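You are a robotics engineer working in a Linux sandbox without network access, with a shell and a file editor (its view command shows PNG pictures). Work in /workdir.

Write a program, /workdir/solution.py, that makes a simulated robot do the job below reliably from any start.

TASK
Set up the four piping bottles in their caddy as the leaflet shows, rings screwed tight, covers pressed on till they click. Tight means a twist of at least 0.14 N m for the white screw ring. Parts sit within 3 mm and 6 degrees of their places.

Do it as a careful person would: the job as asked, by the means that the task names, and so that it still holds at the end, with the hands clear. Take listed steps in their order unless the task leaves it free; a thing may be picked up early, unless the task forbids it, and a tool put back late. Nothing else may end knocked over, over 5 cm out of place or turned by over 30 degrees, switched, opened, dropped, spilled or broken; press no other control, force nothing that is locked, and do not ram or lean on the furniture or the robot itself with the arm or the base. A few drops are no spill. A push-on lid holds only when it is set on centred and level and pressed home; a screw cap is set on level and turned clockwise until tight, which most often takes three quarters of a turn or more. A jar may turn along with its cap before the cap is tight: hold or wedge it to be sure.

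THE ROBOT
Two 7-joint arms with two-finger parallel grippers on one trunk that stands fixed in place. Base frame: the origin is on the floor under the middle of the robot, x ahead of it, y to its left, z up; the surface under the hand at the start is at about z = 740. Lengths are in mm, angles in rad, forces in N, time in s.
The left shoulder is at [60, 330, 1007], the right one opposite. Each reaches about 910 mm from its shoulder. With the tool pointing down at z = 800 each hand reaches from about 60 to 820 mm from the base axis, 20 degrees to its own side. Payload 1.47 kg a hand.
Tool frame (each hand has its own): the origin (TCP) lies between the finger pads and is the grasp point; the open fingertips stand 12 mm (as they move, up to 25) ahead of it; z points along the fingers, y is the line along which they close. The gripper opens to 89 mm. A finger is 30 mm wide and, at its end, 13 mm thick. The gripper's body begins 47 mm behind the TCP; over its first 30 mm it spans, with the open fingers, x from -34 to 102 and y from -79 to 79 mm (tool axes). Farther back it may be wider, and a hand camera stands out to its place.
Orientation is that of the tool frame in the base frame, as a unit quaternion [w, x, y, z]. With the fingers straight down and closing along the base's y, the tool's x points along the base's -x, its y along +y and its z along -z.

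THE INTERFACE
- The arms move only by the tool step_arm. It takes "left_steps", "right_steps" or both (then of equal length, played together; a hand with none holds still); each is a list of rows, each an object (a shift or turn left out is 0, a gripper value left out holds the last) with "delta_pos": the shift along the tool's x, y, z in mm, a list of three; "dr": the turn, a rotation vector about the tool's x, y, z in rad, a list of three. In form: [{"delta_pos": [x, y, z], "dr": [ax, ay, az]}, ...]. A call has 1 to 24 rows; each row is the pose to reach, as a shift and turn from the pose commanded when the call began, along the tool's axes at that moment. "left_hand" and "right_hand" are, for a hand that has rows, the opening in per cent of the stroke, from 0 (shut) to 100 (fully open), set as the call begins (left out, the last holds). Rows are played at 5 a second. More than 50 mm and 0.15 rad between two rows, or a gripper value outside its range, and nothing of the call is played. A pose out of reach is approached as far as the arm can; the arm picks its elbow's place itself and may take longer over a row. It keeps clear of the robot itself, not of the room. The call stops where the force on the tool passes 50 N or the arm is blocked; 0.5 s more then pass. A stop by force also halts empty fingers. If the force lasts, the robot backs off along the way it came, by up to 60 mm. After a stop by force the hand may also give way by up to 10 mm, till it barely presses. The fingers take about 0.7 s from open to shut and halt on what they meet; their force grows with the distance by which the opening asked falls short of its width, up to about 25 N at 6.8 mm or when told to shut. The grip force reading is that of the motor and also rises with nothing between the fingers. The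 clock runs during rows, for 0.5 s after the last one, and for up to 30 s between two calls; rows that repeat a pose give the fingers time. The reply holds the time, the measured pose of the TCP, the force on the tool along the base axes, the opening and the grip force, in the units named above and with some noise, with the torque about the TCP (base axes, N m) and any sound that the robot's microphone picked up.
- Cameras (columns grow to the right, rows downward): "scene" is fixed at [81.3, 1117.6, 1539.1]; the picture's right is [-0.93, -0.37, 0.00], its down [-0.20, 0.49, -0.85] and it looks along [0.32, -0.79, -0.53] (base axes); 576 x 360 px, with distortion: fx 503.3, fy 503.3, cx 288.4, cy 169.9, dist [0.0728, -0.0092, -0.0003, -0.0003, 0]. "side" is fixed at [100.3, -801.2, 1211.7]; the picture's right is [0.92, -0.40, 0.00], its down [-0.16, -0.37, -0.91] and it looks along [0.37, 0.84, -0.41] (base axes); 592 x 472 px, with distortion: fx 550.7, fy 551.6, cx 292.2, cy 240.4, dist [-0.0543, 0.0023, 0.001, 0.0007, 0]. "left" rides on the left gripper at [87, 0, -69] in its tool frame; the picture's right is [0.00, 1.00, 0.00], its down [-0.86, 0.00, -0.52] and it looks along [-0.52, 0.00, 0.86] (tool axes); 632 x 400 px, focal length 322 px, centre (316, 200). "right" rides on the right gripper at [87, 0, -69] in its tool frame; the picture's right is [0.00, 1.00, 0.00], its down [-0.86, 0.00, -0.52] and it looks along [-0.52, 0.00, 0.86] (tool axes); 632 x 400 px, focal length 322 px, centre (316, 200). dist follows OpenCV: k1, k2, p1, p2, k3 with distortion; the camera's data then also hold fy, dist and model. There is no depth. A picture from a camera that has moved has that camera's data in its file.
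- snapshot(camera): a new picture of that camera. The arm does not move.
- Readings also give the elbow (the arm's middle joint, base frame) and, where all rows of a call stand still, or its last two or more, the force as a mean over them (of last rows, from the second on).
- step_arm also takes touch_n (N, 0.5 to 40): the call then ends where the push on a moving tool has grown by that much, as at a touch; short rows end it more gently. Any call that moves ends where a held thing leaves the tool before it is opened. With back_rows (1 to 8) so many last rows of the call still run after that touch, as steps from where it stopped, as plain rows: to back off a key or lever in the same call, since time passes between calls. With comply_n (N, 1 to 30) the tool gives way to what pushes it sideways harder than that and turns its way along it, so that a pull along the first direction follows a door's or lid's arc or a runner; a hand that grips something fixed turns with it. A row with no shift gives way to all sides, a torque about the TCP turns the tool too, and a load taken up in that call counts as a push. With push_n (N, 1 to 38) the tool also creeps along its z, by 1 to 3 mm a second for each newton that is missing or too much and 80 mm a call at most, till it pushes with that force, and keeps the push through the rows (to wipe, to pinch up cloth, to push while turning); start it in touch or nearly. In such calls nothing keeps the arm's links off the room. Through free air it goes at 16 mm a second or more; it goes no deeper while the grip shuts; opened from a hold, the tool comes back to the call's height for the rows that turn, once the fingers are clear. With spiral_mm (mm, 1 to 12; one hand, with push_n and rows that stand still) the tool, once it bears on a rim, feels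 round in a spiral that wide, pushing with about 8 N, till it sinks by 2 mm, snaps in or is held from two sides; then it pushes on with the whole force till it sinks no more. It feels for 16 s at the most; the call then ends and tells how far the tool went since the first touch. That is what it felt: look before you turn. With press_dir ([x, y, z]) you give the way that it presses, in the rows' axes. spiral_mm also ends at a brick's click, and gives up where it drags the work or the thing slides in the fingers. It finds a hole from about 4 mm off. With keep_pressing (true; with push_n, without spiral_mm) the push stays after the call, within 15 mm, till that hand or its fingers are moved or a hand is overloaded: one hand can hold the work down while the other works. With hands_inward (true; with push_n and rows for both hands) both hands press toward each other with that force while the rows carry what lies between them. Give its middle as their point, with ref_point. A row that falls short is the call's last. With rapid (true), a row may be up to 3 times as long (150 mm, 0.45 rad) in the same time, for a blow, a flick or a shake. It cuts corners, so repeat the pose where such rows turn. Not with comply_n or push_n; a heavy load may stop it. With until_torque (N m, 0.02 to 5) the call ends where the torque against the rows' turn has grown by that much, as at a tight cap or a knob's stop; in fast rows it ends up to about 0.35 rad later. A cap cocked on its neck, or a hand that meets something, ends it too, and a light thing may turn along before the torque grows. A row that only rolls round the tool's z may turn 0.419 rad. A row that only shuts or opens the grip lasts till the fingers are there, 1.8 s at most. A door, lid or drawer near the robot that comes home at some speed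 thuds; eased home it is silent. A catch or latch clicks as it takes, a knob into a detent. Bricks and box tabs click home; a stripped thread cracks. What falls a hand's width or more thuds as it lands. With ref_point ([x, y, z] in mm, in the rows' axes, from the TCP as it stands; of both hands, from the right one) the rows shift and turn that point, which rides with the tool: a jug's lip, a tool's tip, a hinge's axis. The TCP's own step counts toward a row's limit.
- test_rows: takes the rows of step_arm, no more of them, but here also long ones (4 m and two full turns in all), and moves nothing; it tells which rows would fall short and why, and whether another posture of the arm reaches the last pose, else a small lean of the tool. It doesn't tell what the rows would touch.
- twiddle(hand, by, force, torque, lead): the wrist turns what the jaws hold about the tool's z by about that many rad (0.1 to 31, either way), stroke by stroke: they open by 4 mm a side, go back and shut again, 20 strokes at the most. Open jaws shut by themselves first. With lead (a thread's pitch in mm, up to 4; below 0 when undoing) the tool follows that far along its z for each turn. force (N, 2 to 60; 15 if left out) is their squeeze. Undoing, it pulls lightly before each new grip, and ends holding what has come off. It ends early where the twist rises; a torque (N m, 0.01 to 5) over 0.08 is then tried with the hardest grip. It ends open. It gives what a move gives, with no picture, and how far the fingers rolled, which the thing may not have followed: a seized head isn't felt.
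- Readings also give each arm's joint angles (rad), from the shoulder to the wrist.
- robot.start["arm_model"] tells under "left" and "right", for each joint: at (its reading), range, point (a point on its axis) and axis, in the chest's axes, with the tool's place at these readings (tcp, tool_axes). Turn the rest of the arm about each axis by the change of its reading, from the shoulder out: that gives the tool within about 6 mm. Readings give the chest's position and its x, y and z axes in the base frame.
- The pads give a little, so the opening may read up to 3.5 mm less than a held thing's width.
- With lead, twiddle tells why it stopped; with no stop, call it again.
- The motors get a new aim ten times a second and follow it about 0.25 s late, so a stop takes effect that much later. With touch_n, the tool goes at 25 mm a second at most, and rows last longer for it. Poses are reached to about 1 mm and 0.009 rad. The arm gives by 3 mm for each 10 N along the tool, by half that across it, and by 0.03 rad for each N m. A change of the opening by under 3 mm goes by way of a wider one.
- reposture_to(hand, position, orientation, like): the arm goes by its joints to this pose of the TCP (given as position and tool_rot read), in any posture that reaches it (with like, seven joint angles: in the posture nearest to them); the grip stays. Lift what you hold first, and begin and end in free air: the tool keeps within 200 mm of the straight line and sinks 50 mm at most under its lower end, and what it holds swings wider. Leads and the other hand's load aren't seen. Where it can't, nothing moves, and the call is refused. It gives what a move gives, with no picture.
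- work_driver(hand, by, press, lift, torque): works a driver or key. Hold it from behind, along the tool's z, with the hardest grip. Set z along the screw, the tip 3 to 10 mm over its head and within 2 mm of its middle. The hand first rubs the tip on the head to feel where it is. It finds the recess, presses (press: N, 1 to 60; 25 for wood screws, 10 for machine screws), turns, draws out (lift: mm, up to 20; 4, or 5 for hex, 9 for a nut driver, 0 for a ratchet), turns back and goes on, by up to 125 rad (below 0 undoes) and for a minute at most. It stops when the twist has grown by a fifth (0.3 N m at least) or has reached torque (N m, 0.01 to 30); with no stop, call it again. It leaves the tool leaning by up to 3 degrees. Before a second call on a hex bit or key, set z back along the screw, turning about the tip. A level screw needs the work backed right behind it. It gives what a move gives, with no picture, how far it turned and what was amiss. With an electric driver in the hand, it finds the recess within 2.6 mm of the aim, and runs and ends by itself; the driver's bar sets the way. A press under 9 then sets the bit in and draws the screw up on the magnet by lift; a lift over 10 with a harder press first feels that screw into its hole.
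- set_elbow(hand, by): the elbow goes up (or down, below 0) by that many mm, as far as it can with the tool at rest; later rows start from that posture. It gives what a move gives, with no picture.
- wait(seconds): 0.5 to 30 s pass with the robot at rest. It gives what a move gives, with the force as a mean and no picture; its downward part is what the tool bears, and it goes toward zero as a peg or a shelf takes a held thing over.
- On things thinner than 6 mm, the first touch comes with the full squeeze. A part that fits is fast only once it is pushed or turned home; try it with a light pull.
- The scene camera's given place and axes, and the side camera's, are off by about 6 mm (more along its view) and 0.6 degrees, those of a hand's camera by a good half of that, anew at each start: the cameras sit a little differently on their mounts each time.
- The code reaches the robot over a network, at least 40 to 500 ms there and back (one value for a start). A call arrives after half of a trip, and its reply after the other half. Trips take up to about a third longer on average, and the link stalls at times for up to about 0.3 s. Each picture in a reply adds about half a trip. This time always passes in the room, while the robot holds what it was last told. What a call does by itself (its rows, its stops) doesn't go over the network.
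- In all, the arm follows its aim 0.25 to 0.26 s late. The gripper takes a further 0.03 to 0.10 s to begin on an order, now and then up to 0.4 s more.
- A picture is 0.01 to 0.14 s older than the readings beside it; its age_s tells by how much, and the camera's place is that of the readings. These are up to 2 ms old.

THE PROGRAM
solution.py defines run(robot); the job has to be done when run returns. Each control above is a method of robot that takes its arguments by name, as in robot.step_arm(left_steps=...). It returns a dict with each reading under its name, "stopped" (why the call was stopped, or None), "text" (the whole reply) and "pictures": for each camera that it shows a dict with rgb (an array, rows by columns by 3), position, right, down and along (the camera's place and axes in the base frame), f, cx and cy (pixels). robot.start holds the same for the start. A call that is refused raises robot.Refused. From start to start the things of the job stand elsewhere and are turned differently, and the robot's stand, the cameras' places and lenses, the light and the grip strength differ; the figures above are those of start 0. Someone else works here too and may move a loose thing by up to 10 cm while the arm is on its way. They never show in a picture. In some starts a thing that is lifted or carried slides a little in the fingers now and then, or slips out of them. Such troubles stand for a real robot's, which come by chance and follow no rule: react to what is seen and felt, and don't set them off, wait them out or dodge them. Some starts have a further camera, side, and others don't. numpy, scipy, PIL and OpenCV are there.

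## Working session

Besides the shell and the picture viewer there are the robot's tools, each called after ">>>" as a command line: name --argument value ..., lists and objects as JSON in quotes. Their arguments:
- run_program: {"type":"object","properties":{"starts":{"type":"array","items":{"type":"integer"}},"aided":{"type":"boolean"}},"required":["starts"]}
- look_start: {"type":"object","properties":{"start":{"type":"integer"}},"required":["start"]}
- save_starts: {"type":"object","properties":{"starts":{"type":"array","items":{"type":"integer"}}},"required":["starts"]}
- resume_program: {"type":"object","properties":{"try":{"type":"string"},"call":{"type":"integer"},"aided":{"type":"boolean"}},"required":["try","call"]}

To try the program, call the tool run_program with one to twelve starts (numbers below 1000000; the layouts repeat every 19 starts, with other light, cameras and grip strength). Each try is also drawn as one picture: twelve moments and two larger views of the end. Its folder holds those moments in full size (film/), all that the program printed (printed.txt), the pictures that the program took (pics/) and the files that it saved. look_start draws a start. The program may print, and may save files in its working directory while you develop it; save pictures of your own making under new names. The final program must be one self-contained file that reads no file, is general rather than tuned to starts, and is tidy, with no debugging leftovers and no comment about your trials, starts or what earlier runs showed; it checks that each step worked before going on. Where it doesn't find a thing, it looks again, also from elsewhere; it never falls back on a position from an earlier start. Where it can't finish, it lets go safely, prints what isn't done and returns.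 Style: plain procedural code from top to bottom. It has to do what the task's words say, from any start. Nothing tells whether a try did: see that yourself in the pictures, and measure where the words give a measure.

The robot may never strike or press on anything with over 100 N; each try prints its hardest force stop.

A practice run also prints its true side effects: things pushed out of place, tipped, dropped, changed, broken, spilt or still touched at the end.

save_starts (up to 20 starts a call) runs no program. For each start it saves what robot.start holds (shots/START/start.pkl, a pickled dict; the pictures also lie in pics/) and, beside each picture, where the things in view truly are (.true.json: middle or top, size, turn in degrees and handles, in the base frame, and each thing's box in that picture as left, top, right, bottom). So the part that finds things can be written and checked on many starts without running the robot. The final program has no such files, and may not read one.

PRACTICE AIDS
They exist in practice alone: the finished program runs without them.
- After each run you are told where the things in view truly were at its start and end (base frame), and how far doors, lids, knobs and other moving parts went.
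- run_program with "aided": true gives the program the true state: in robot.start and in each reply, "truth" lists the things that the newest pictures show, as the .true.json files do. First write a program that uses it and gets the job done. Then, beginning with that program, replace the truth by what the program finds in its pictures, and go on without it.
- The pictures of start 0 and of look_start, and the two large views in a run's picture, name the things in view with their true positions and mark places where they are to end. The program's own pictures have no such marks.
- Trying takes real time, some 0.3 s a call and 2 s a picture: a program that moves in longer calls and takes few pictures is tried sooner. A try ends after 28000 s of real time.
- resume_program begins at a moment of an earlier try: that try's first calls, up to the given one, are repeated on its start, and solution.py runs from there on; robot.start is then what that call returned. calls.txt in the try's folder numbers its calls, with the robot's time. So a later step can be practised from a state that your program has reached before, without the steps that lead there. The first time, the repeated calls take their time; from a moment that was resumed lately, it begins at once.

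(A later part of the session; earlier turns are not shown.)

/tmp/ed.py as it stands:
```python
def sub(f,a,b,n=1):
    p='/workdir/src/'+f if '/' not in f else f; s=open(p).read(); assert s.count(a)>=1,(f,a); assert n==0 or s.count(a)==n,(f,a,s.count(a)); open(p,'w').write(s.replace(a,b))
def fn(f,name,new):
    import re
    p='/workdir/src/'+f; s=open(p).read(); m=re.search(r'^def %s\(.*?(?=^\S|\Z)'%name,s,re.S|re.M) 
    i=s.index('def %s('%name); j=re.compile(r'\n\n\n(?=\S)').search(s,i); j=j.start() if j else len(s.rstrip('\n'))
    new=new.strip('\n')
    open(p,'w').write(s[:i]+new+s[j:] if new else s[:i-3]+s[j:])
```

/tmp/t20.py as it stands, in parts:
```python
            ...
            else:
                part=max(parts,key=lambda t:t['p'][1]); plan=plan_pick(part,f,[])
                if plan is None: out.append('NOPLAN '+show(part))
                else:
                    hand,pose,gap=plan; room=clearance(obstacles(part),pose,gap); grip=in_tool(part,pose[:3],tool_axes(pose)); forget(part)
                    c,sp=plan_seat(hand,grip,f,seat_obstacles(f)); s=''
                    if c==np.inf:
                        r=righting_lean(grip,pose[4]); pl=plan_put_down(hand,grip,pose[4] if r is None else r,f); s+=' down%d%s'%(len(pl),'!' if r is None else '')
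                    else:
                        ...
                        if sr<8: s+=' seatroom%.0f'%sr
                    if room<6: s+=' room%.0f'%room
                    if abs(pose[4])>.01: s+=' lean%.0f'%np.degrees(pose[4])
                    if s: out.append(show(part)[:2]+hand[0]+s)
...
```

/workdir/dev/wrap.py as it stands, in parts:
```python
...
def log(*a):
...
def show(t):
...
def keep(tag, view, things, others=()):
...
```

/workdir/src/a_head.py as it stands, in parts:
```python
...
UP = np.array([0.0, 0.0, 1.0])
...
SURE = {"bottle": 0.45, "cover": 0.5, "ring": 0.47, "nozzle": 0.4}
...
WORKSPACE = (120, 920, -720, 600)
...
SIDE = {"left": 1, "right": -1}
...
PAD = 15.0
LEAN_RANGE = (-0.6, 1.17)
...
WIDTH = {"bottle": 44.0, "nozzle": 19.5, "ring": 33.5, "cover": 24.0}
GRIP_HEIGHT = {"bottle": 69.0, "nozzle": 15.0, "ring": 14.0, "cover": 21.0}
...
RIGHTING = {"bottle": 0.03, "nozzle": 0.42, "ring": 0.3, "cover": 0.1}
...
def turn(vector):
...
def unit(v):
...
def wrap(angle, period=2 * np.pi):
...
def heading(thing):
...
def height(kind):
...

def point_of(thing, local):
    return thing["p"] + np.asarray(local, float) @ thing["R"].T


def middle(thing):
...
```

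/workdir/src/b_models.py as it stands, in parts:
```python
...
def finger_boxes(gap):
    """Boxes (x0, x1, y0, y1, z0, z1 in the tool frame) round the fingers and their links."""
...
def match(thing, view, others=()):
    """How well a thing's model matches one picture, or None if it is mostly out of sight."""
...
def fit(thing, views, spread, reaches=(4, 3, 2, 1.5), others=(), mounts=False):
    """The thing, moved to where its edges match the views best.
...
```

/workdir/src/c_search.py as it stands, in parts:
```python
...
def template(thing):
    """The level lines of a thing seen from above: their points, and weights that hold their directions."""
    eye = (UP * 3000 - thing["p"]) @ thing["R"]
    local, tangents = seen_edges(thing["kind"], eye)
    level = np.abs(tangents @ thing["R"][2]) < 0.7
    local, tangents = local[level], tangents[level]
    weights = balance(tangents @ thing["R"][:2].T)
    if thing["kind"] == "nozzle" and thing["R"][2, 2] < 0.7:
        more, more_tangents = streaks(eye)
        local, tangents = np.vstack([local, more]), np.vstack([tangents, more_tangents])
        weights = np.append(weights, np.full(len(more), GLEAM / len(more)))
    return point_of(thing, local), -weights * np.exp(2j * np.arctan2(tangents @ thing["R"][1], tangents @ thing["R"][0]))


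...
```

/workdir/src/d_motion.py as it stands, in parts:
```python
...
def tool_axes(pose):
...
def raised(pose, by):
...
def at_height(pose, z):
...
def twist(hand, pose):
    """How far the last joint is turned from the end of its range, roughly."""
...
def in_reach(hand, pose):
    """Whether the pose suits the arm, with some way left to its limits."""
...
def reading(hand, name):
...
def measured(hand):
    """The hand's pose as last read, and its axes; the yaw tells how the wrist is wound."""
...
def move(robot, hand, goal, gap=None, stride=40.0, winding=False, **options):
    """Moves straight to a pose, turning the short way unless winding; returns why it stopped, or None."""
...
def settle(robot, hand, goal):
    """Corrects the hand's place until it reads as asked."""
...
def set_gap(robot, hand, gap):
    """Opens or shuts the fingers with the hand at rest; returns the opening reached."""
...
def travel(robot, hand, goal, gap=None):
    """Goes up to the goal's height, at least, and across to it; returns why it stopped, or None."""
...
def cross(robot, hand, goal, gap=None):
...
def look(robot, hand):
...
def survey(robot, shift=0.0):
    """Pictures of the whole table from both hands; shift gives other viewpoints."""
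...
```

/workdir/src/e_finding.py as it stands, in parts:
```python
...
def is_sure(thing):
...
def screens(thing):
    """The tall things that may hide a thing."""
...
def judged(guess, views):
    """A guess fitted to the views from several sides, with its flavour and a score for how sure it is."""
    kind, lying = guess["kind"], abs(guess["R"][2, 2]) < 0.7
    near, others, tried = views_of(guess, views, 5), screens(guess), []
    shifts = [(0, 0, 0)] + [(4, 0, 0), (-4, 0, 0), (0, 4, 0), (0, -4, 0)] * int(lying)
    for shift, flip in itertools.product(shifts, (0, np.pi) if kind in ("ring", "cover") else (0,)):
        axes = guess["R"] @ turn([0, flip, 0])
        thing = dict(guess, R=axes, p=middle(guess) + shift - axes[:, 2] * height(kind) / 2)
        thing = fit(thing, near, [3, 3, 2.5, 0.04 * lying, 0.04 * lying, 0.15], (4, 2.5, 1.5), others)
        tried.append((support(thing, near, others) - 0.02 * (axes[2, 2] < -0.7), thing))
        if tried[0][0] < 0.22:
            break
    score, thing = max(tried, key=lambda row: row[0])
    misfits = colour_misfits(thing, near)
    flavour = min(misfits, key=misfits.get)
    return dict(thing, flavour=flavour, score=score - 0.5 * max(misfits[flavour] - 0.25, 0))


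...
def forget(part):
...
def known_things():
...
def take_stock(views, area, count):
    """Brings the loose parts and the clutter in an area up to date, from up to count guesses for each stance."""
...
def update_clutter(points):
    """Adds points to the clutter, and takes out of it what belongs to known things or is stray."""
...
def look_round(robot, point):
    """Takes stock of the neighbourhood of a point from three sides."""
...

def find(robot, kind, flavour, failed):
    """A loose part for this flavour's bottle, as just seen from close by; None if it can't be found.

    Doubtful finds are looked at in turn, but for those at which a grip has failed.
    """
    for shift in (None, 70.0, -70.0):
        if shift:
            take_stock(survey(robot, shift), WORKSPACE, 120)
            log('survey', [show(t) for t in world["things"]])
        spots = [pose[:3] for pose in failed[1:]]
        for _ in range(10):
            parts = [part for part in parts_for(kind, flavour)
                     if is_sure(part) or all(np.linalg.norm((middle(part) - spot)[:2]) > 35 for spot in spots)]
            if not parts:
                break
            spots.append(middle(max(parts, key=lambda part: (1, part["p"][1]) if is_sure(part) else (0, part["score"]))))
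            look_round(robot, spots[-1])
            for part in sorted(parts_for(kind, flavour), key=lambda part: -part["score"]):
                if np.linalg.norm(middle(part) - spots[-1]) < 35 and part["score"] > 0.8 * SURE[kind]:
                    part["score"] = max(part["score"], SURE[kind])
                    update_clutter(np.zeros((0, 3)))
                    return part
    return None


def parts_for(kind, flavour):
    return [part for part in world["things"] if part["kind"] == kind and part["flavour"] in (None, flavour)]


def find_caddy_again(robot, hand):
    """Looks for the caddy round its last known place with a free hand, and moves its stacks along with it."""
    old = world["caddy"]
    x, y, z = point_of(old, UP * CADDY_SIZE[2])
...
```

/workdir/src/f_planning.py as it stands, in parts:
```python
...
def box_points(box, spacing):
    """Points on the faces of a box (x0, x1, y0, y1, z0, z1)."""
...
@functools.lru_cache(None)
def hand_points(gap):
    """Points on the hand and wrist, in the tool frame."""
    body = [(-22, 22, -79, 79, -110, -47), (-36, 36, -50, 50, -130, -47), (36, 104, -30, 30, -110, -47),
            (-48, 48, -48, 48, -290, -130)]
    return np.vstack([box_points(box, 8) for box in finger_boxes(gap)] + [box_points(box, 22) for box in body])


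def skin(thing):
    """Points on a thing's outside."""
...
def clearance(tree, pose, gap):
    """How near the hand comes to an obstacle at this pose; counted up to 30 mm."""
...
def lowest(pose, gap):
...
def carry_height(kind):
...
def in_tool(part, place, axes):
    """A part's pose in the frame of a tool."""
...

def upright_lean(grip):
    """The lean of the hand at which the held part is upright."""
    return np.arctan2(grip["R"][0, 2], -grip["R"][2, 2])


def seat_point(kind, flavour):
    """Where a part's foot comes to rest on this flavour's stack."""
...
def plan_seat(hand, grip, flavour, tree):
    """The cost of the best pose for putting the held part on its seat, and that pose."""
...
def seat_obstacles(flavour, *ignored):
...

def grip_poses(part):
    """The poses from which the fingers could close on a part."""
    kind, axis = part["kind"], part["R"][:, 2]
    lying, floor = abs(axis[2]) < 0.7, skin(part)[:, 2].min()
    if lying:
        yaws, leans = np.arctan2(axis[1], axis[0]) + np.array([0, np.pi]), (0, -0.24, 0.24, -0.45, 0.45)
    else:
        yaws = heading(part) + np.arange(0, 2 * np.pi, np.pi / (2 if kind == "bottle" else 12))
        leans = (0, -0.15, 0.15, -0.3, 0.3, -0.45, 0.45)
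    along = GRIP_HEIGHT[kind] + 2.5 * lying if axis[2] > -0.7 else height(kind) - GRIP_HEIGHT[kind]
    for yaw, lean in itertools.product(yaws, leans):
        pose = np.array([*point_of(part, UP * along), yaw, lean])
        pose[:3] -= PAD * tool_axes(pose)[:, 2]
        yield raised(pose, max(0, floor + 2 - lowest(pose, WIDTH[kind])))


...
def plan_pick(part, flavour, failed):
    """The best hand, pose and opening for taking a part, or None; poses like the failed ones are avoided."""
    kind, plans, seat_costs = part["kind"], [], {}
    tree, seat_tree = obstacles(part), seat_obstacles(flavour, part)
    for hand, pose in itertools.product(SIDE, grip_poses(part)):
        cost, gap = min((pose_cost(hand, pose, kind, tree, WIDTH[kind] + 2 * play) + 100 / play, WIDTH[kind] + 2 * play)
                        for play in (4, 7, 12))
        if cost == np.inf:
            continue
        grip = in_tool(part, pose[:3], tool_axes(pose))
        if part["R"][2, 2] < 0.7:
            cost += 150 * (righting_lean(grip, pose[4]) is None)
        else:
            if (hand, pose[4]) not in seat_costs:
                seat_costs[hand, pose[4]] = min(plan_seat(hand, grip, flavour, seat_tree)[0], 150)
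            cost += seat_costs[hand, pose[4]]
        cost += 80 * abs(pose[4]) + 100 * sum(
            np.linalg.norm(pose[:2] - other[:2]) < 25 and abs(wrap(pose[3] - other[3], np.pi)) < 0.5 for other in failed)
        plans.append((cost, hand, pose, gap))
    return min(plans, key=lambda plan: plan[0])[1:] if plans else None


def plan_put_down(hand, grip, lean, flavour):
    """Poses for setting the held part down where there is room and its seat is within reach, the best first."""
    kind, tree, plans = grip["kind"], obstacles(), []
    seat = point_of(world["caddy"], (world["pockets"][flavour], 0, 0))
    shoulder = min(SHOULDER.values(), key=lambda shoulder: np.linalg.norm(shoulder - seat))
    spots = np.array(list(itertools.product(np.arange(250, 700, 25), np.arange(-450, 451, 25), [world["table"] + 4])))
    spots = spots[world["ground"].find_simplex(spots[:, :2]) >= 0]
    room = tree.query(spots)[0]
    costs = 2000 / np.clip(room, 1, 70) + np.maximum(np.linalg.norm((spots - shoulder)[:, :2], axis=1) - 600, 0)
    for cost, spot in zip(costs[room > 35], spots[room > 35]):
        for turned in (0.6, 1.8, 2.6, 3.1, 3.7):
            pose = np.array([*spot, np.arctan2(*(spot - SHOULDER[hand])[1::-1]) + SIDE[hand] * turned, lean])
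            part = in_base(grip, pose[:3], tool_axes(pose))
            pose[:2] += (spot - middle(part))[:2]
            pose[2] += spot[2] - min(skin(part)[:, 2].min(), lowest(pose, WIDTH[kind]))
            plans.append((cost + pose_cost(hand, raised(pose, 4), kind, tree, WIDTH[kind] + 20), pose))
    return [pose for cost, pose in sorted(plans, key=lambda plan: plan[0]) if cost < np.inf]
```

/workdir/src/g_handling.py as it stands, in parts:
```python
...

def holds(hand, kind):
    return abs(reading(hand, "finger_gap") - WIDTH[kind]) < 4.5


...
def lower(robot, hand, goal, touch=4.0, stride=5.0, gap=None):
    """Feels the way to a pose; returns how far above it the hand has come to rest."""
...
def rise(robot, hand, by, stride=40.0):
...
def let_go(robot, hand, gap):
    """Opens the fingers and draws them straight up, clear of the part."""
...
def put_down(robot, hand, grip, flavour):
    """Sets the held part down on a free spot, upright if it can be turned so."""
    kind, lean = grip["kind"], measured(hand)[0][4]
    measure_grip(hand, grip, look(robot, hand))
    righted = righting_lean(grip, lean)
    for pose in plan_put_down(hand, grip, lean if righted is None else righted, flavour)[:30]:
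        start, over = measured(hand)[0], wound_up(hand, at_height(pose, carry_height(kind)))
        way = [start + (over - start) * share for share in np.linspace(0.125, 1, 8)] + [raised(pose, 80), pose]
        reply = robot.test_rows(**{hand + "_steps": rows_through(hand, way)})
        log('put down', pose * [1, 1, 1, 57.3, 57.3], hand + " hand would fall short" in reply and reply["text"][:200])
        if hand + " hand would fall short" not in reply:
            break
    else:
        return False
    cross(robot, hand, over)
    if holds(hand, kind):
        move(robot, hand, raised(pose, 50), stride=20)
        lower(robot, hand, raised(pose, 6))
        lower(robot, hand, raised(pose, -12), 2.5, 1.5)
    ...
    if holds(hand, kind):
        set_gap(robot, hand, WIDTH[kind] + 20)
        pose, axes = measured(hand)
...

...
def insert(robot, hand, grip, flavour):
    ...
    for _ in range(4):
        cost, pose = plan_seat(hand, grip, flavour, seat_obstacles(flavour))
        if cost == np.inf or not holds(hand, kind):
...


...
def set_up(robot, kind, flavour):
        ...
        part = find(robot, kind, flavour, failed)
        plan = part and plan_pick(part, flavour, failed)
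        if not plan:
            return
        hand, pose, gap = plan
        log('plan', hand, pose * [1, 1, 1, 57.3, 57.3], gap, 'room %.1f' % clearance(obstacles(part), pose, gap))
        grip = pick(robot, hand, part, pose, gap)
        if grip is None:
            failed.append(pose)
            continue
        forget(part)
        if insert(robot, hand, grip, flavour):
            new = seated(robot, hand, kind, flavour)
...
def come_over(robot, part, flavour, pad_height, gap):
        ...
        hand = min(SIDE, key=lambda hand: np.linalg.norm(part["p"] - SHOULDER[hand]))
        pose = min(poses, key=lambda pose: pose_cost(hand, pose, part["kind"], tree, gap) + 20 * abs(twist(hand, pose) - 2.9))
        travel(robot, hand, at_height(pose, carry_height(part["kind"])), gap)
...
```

View /tmp/m1.png

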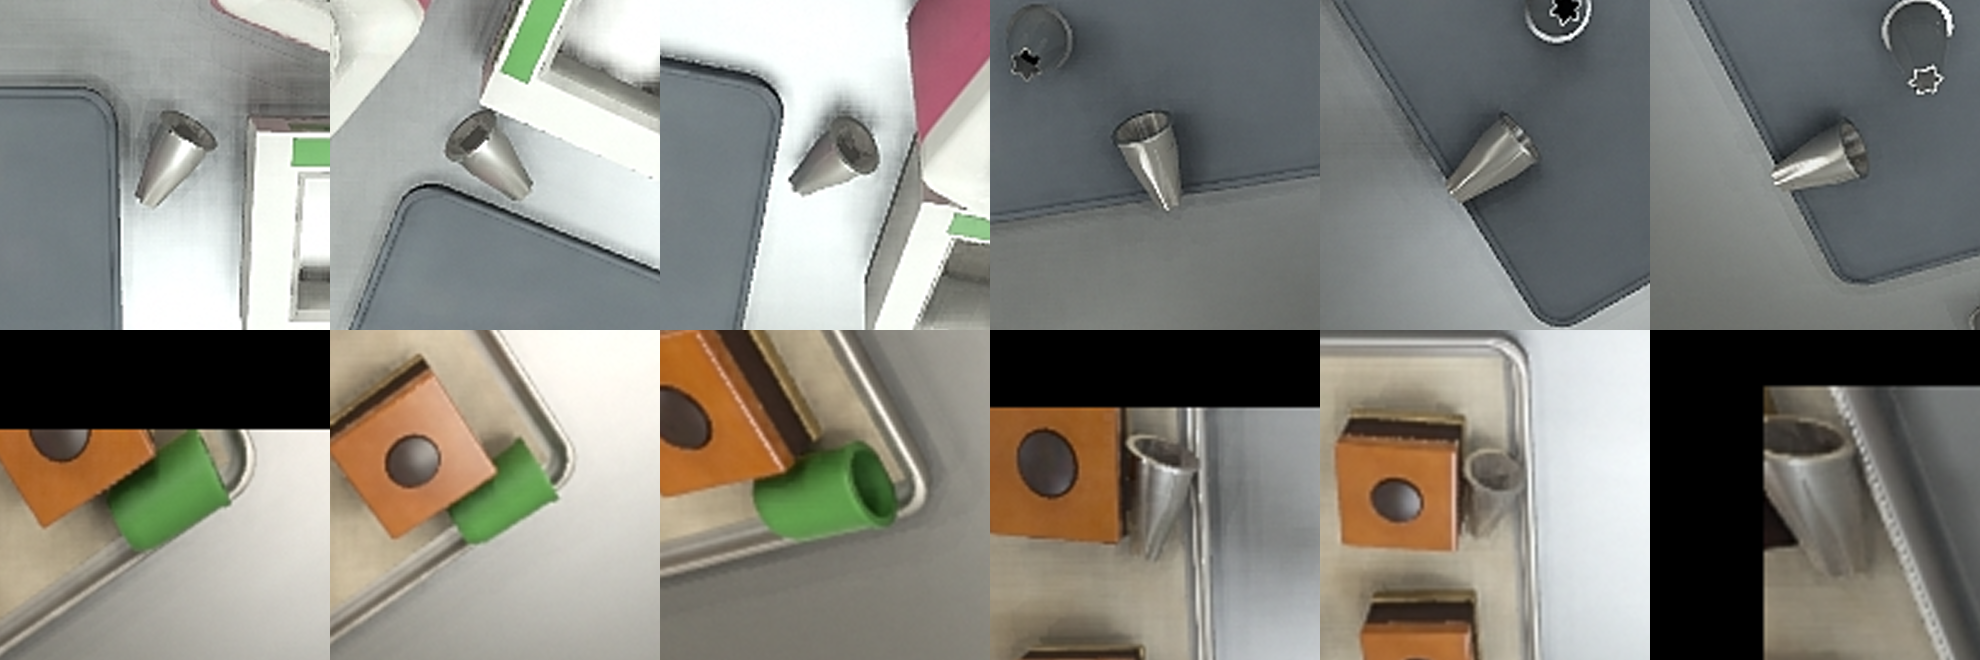

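```bash
cd /workdir; python3 - <<'E'
exec(open('/workdir/dev/ed.py').read())
fn('f_planning.py','hand_points','''
def hand_points(gap):
    """Points on the hand and wrist, in the tool frame."""
    span = 64 + gap / 6
    body = [(-18, 18, -span, span, -110, -47), (-36, 36, -44, 44, -130, -47), (36, 104, -30, 30, -110, -47),
            (-48, 48, -48, 48, -290, -130)]
    return np.vstack([box_points(box, 8) for box in finger_boxes(gap)] + [box_points(box, 18) for box in body])
''')
fn('f_planning.py','obstacles','''
def obstacles(ignored=(), ignored_height=0.0):
    """A search tree of points on all that stands on the table, the clutter filled down to it."""
    clutter = world["clutter"][world["clutter"][:, 2] > world["table"] + ignored_height]
    clutter = np.vstack([clutter - UP * drop for drop in np.arange(4.0, 200.0, 6.0)])
    things = [thing for thing in known_things() if not any(thing is other for other in ignored)]
    return spatial.KDTree(np.vstack([clutter[clutter[:, 2] > world["table"] + 2]] + [skin(thing) for thing in things]))
''')
fn('f_planning.py','pose_cost','''
def pose_cost(hand, pose, kind, tree, gap, slack=0.0):
    """How awkward a pose is to come down to; infinite if the hand can't come within slack of it."""
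    if not (in_reach(hand, pose) and in_reach(hand, at_height(pose, carry_height(kind)))):
        return np.inf
    room = clearance(tree, pose, gap)
    if room < 2.5 and (not slack or clearance(tree, raised(pose, slack), gap) < 2.5):
        return np.inf
    return 300 / max(room, 2.5) + 3 * abs(twist(hand, pose) - 1.0)
''')
fn('f_planning.py','upright_lean','''
def upright_lean(grip):
    """The lean of the hand at which the held part is upright; infinite if it is held by its ends."""
    x, y, z = grip["R"][:, 2]
    return np.arctan2(x, -z) if abs(y) < 0.5 else np.inf
''')
fn('f_planning.py','seat_obstacles','')
sub('f_planning.py','seat_obstacles(flavour, part)','obstacles([part] + world["stacks"][flavour])')
sub('g_handling.py','seat_obstacles(flavour)','obstacles(world["stacks"][flavour])',0)
fn('f_planning.py','grip_poses','''
def is_lying(part):
    return abs(part["R"][2, 2]) < 0.7


def grips_for(part):
    """The ways to close the fingers on a part: the pose, the width held, and how much higher would still do."""
    kind, axis, floor = part["kind"], part["R"][:, 2], skin(part)[:, 2].min()
    along, yaw = GRIP_HEIGHT[kind], np.arctan2(axis[1], axis[0])
    if is_lying(part):
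        leans, spare = (0, -0.24, 0.24, -0.45, 0.45), middle(part)[2] - floor - 4
        ways = [(point_of(part, UP * (along + 2.5)), yaw + k * np.pi, WIDTH[kind], min(spare, 8)) for k in (0, 1)]
        for k, aside in itertools.product((-1, 1), (-7, 0, 7) if kind != "bottle" else ()):
            point = middle(part) + aside * unit(np.cross(UP, axis))
            ways.append((point, yaw + k * np.pi / 2, height(kind), 1 if kind == "nozzle" else spare + 4))
    else:
        leans = (0, -0.15, 0.15, -0.3, 0.3, -0.45, 0.45)
        point = point_of(part, UP * (along if axis[2] > 0 else height(kind) - along))
        ways = [(point, heading(part) + yaw, WIDTH[kind], 3)
                for yaw in np.arange(0, 2 * np.pi, np.pi / (2 if kind == "bottle" else 12))]
    for (point, yaw, width, slack), lean in itertools.product(ways, leans):
        pose = np.array([*point, yaw, lean])
        pose[:3] -= PAD * tool_axes(pose)[:, 2]
        yield raised(pose, max(0, floor + 2 - lowest(pose, width))), width, slack
''')
fn('f_planning.py','righting_lean','''
def righting_lean(grip, lean, excess=0.0):
    """The lean that takes a part picked up at this lean a step toward upright; None if there is none."""
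    wanted = upright_lean(grip)
    if wanted < np.inf and abs(wrap(wanted - lean)) > 2.4:
        wanted = lean + np.pi / 2
    possible = np.clip(wanted, *LEAN_RANGE)
    return possible if abs(wanted - possible) <= RIGHTING[grip["kind"]] + excess else None
''')
fn('f_planning.py','plan_pick','''
def plan_pick(part, flavour, failed, cramped=False):
    """The best way to take a part, or None; poses like the failed ones are avoided.

    For a cramped part, low clutter counts as something that the fingers can ease aside.
    """
    kind, plans, seat_costs = part["kind"], [], {}
    tree, seat_tree = obstacles([part], 45 * cramped), obstacles([part] + world["stacks"][flavour])
    for hand, (pose, width, slack) in itertools.product(SIDE, grips_for(part)):
        cost, gap = min((pose_cost(hand, pose, kind, tree, width + 2 * play, slack) + 100 / play, width + 2 * play)
                        for play in ((4,) if cramped else (4, 7, 12)))
        if cost == np.inf or (cramped and (pose[4] or width != WIDTH[kind])):
            continue
        grip = in_tool(part, pose[:3], tool_axes(pose))
        if part["R"][2, 2] < 0.7:
            cost += 150 * (righting_lean(grip, pose[4]) is None) + 30 * (width != WIDTH[kind])
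        else:
            if (hand, pose[4]) not in seat_costs:
                seat_costs[hand, pose[4]] = min(plan_seat(hand, grip, flavour, seat_tree)[0], 120)
            cost += seat_costs[hand, pose[4]]
        cost += 80 * abs(pose[4]) + 100 * sum(
            np.linalg.norm(pose[:2] - other[:2]) < 25 and abs(wrap(pose[3] - other[3], np.pi)) < 0.5 for other in failed)
        plans.append({"cost": cost, "hand": hand, "pose": pose, "width": width, "gap": gap, "slack": slack, "cramped": cramped})
    if plans or cramped:
        return min(plans, key=lambda plan: plan["cost"], default=None)
    return plan_pick(part, flavour, failed, True)
''')
sub('f_planning.py','''    room = tree.query(spots)[0]
''','''    room = np.minimum(tree.query(spots)[0], spatial.KDTree(world["clutter"]).query(spots)[0])
''')
sub('f_planning.py','lowest(pose, WIDTH[kind]))\n            plans','lowest(pose, grip["width"]))\n            plans')
sub('f_planning.py','tree, WIDTH[kind] + 20), pose','tree, grip["width"] + 20), pose')
sub('e_finding.py','abs(guess["R"][2, 2]) < 0.7','is_lying(guess)')
s=open('src/f_planning.py').read(); 
fn('f_planning.py','is_lying','')
sub('a_head.py','def point_of(','''def is_lying(thing):
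    return abs(thing["R"][2, 2]) < 0.7


def point_of(''')
sub('c_search.py','thing["R"][2, 2] < 0.7','is_lying(thing)')
fn('g_handling.py','holds','''
def holds(hand, grip):
    return abs(reading(hand, "finger_gap") - grip["width"]) < 4.5
''')
sub('g_handling.py','holds(hand, kind)','holds(hand, grip)',0)
fn('g_handling.py','pick','''
def make_room(robot, hand, pose, gap):
    """Sets the shut fingers down just over a cramped part and spreads them, to ease its neighbours aside."""
    set_gap(robot, hand, 0)
    lower(robot, hand, pose, 2.5, 2.0)
    rise(robot, hand, 1.5)
    for opening in (gap / 2, gap, gap + 8, gap + 16, gap):
        set_gap(robot, hand, opening)
        log('spread', reading(hand, "finger_gap"), reading(hand, "ft_force"), measured(hand)[0][:3])


def pick(robot, part, plan):
    """Takes a part and lifts it; returns its pose in the tool frame, or None with the hand empty."""
    kind, hand, pose, gap = part["kind"], plan["hand"], plan["pose"], plan["gap"]
    hover = raised(pose, skin(part)[:, 2].max() + 25 - lowest(pose, gap))
    travel(robot, hand, at_height(pose, carry_height(kind)), gap)
    if lower(robot, hand, hover) > 5:
        return None
    view = look(robot, hand)
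    seen = fit(part, [view], [3, 3, 0.5, 0, 0, 0.05], (8, 4, 2, 1.5), screens(part))
    shift, score = middle(seen) - middle(part), match(seen, view, screens(part))
    log('hover', show(part), 'shift', shift, 'match', score)
    keep('hover', view, [seen])
    if np.linalg.norm(shift) > 8 or (score is not None and score < 0.8 * SURE[kind]):
        return None
    pose = pose + [*shift[:2], 0, wrap(heading(seen) - heading(part)) * (is_lying(part) or kind == "bottle"), 0]
    settle(robot, hand, at_height(pose, hover[2]))
    if plan["cramped"]:
        make_room(robot, hand, pose, gap)
    short = lower(robot, hand, pose, 3.0, 3.0)
    if is_lying(part) and not world["reading"]["stopped"]:
        short = lower(robot, hand, raised(pose, -6), 2.5, 1.0) - 6
    if short > plan["slack"] + 2:
        return None
    pose = raised(pose, short + 1.5 if world["reading"]["stopped"] else 0)
    move(robot, hand, pose)
    settle(robot, hand, pose)
    set_gap(robot, hand, 0)
    place, axes = measured(hand)
    grip = dict(in_tool(seen, place[:3], axes), width=plan["width"])
    grip["p"][1] -= middle(grip)[1]
    log('closed', reading(hand, "finger_gap"), reading(hand, "gripper_force"), place[:3] - pose[:3], reading(hand, "ft_force"))
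    if not holds(hand, grip):
        let_go(robot, hand, gap)
        return None
    rise(robot, hand, 25, 5)
    if holds(hand, grip):
        move(robot, hand, at_height(pose, carry_height(kind)), stride=20)
    return grip if holds(hand, grip) else None
''')
sub('g_handling.py','righted = righting_lean(grip, lean)','righted = righting_lean(grip, lean, 0.12)')
sub('g_handling.py','set_gap(robot, hand, WIDTH[kind] + 20)','set_gap(robot, hand, grip["width"] + 20)')
sub('g_handling.py','''        plan = part and plan_pick(part, flavour, failed)
        if not plan:
            return
        hand, pose, gap = plan
        log('plan', hand, pose * [1, 1, 1, 57.3, 57.3], gap, 'room %.1f' % clearance(obstacles(part), pose, gap))
        grip = pick(robot, hand, part, pose, gap)
        if grip is None:
            failed.append(pose)
            continue
        forget(part)
''','''        if part is None:
            return
        plan = plan_pick(part, flavour, failed)
        log('plan', plan and (plan["hand"], plan["pose"] * [1, 1, 1, 57.3, 57.3], plan["gap"], plan["width"], plan["cramped"], 'room %.1f' % clearance(obstacles([part]), plan["pose"], plan["gap"])))
        grip = plan and pick(robot, part, plan)
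        if grip is None:
            failed.append(plan["pose"] if plan else np.array([*middle(part), 0, 0]))
            continue
        hand = plan["hand"]
        forget(part)
''')
fn('e_finding.py','find','''
def find(robot, kind, flavour, failed):
    """A loose part for this flavour's bottle, as just seen from close by; None if it can't be found.

    Sure, upright parts at which no grip has failed come first; then doubtful ones are looked at in turn.
    """
    def misses(part, spots):
        return sum(np.linalg.norm((middle(part) - spot[:3])[:2]) < 35 for spot in spots)

    def rank(part):
        if not is_sure(part):
            return 0, -misses(part, failed), part["score"]
        return int(misses(part, failed) < 3), -misses(part, failed) - is_lying(part), part["p"][1]

    for shift in (None, 70.0, -70.0):
        if shift:
            take_stock(survey(robot, shift), WORKSPACE, 120)
            log('survey', [show(t) for t in world["things"]])
        spots = []
        for _ in range(10):
            parts = [part for part in parts_for(kind, flavour) if is_sure(part) or not misses(part, spots)]
            if not parts:
                break
            spots.append(middle(max(parts, key=rank)))
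            look_round(robot, spots[-1])
            for part in sorted(parts_for(kind, flavour), key=lambda part: -part["score"]):
                if misses(part, spots[-1:]) and part["score"] > 0.85 * SURE[kind]:
                    part["score"] = max(part["score"], SURE[kind])
                    update_clutter(np.zeros((0, 3)))
                    return part
    return None
''')
E
python3 - <<'E'
s=open('/tmp/t20.py').read()
s=s.replace("part=max(parts,key=lambda t:t['p'][1])","part=max(parts,key=lambda t:(not is_lying(t),t['p'][1]))").replace("hand,pose,gap=plan;","hand,pose,gap=plan['hand'],plan['pose'],plan['gap'];").replace("obstacles(part)","obstacles([part])").replace("seat_obstacles(f)","obstacles(world['stacks'][f])").replace("grip=in_tool(part,pose[:3],tool_axes(pose))","grip=dict(in_tool(part,pose[:3],tool_axes(pose)),width=plan['width'])").replace("if room<6","s+=' CRAMPED'*plan['cramped']+' ENDS'*(plan['width']!=WIDTH[kind])\n                    if room<6").replace("if abs(pose[4])>.01","if abs(pose[4])>.2")
open('/tmp/t20.py','w').write(s)
E
export OMP_NUM_THREADS=1; python3 /tmp/t20.py 0 1 6 7 8 > /tmp/o1.txt 2>&1 & python3 /tmp/t20.py 12 13 14 17 18; wait; cat /tmp/o1.txt
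```

```text
L12 24s nLr down333 lean-14; cLr down616! ENDS room2
L13 15s nLr down286 lean-14
L14 17s nLl down945! ENDS; cUr lean17
L17 15s bUl lean-26; rUr lean17; cUr lean-26
L18 19s nUl lean-17; nLr down488 lean-14
L0 18s nLr down286 lean-14
L1 11s MISSING nozzle; cUr lean-17
L6 13s nLr down765! ENDS room5
L7 15s 
L8 16s bUl down467; nLl down509! ENDS; nLr down200 lean-14
```

```bash
cd /workdir; ls; wc -l src/*.py; cat dev/build.py; cat src/a_head.py
```

```text
dev
pics
runs
shots
solution.py
src
start0
  131 src/a_head.py
  282 src/b_models.py
  163 src/c_search.py
  171 src/d_motion.py
  204 src/e_finding.py
  177 src/f_planning.py
  297 src/g_handling.py
   43 src/h_run.py
 1468 total
"""build.py dev [runs/NNN_startS CALL] [main.py]  |  build.py final"""
import sys,glob,re,base64,zlib
src=''.join(open(f).read() for f in sorted(glob.glob('/workdir/src/[a-y]_*.py')))
a=sys.argv[1:]
if a[0]=='final':
    src=''.join(l for l in src.splitlines(True) if not re.match(r'\s+(log|keep|mark)\(',l))
else:
    src+=open('/workdir/dev/wrap.py').read()
    st,call=None,0
    if len(a)>2:
        call=int(a[2]); st=base64.b64encode(zlib.compress(open('/workdir/runs/%s/w%04d.pk'%(a[1],call),'rb').read())).decode()
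    src+='_STATE, _CALL = %r, %d\n'%(st,call)
    if a[-1].endswith('.py'): src+=open(a[-1]).read()
open('/workdir/solution.py','w').write(src); compile(src,'solution.py','exec'); print(len(src.splitlines()),'lines')
"""Sets up four piping bottles in their caddy, in the leaflet's order.

The steps are: each bottle into the pocket of its colour, a nozzle on each
bottle, a ring screwed tight over each nozzle, the cover of the bottle's colour
pressed on till it snaps. Things are found by matching the edges of simple
solid models in the pictures of the two hand cameras.
Lengths are in mm, angles in rad, forces in N.
"""
import functools
import itertools

import cv2
import numpy as np
from scipy import ndimage, optimize, spatial
from scipy.spatial.transform import Rotation

UP = np.array([0.0, 0.0, 1.0])
FLAVOURS = ("toffee", "chocolate", "raspberry", "pistachio")

# A part's frame has its origin in the middle of its foot and z up its axis.
# wall: (height, half width, corner radius); bore: (height, radius);
# marks: sharp edges round the part, given like the wall's rows.
SHAPES = {
    "bottle": {
        "wall": [(0, 22, 5), (80, 22, 5), (88, 13.5, 6), (88.1, 12, 12), (105, 12, 12),
                 (105.1, 7.5, 7.5), (112, 7.3, 7.3), (114.4, 6, 6)],
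        "bore": [(0, 0)],
        "marks": [(0, 22, 5), (68, 22, 5), (80, 22, 5), (105.1, 7.5, 7.5), (114.4, 6, 6), (114.4, 4.5, 4.5)],
        "step": 3.0},
    "nozzle": {
        "wall": [(0, 11.2, 11.2), (1, 11.2, 11.2), (1.1, 9.5, 9.5), (11, 9.1, 9.1), (31.7, 4.5, 4.5)],
        "bore": [(0, 8.5), (6, 8.3), (6.1, 0)],
        "marks": [(1, 11.2, 11.2), (0, 8.5, 8.5), (1.1, 9.5, 9.5), (31.7, 3.0, 3.0)],
        "step": 2.0},
    "ring": {
        "wall": [(0, 16.9, 16.9), (16, 16.9, 16.9), (18.4, 16.2, 16.2)],
        "bore": [(0, 13.5), (14.5, 13.5), (14.6, 9.8), (18.4, 9.8)],
        "marks": [(0, 16.9, 16.9), (0, 13.5, 13.5), (18.4, 16.2, 16.2), (18.4, 9.8, 9.8)],
        "step": 3.0},
    "cover": {
        "wall": [(0, 12.5, 12.5), (4, 12.5, 12.5), (5, 12, 12), (30, 11.6, 11.6), (33.3, 9.5, 9.5)],
        "bore": [(0, 10), (6, 10), (6.1, 0)],
        "marks": [(0, 12.5, 12.5), (0, 10, 10), (33.3, 9.5, 9.5)],
        "step": 2.5},
}

# The caddy's frame has its origin in the middle of its foot, x along the row of pockets.
CADDY_SIZE = (304.0, 76.0, 42.0)
POCKET_X = (-112.8, -37.6, 37.6, 112.8)
POCKET_MOUTH = 50.8
POCKET_FLOOR = 8.0
STRIP_Y, STRIP_SIZE = -31.6, (56.0, 8.8)

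# How a thing can rest: tilt of its axis, height of its middle, and the period and number of headings to try.
STANCES = {
    "caddy": [(0, 21, np.pi, 90)],
    "bottle": [(0, 57.2, np.pi / 2, 9), (np.pi / 2, 22, 2 * np.pi, 48)],
    "nozzle": [(0, 15.9, 0, 1), (1.79, 7.8, 2 * np.pi, 24)],
    "ring": [(0, 9.2, 0, 1), (np.pi / 2, 16.9, np.pi, 12)],
    "cover": [(0, 16.7, 0, 1), (np.pi / 2, 12.1, np.pi, 12)],
}
# The score from which a find is taken for true.
SURE = {"bottle": 0.45, "cover": 0.5, "ring": 0.47, "nozzle": 0.4}
# How much the gleams on a nozzle count beside its edges.
GLEAM = 0.4
# Colours as log(red / green), log(blue / green) and log brightness, all against the table's.
TINTS = {
    "bottle": dict(zip(FLAVOURS, [(0.45, -0.51, -0.47), (0.17, -0.06, -0.98), (0.61, 0.23, -0.26), (-0.11, -0.49, -0.27)])),
    "cover": dict(zip(FLAVOURS, [(0.53, -0.88, -0.46), (0.34, -0.28, -0.87), (0.44, 0.19, -0.01), (-0.47, -0.61, -0.52)])),
    "caddy": dict(zip(FLAVOURS, [(0.33, -0.5, 0.11), (0.24, -0.15, -0.19), (0.25, 0.13, 0.35), (-0.37, -0.47, 0.0)])),
    "nozzle": {None: (0.02, -0.02, -0.25)},
    "ring": {None: (0.01, -0.02, 0.13)},
}
CELL, BORDER = 2.0, 82
WORKSPACE = (120, 920, -720, 600)

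# A hand's pose is (x, y, z, yaw, lean); the lean is about the line along which the fingers close.
SIDE = {"left": 1, "right": -1}
SHOULDER = {"left": np.array([60.0, 330.0, 1007.0]), "right": np.array([60.0, -330.0, 1007.0])}
CAMERA = np.array([87.0, 0.0, -69.0])
FULL_GAP = 88.9
CRUISE = 245.0
PAD = 15.0
LEAN_RANGE = (-0.6, 1.17)

# For each kind: its width between the fingers, the height on it of the pads' middle, the height of
# its foot over the bottle's when it is put on, and the tilt from which it rights itself on the table.
WIDTH = {"bottle": 44.0, "nozzle": 19.5, "ring": 33.5, "cover": 24.0}
GRIP_HEIGHT = {"bottle": 69.0, "nozzle": 15.0, "ring": 14.0, "cover": 21.0}
SEAT = {"nozzle": 106.0, "ring": 101.0, "cover": 110.0}
ENTRY = {"bottle": 34.0, "nozzle": 8.5, "ring": 37.0, "cover": 28.0}
RIGHTING = {"bottle": 0.03, "nozzle": 0.42, "ring": 0.3, "cover": 0.1}
TIGHT_RING_SEAT = 92.0
RING_TORQUE, RING_PITCH = 0.2, 2.0

world = {"table": 740.0, "caddy": None, "pockets": {}, "stacks": {flavour: [] for flavour in FLAVOURS},
         "things": [], "clutter": np.zeros((0, 3)), "mount": {}, "grey": {}, "reading": None}


# ---------------------------------------------------------------- geometry

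def turn(vector):
    return Rotation.from_rotvec(vector).as_matrix()


def unit(v):
    return v / (np.linalg.norm(v, axis=-1, keepdims=True) + 1e-12)


def wrap(angle, period=2 * np.pi):
    return (angle + period / 2) % period - period / 2


def heading(thing):
    return np.arctan2(thing["R"][1, 0], thing["R"][0, 0])


def height(kind):
    return CADDY_SIZE[2] if kind == "caddy" else SHAPES[kind]["wall"][-1][0]


def is_lying(thing):
    return abs(thing["R"][2, 2]) < 0.7


def point_of(thing, local):
    return thing["p"] + np.asarray(local, float) @ thing["R"].T


def middle(thing):
    return point_of(thing, UP * height(thing["kind"]) / 2)
```

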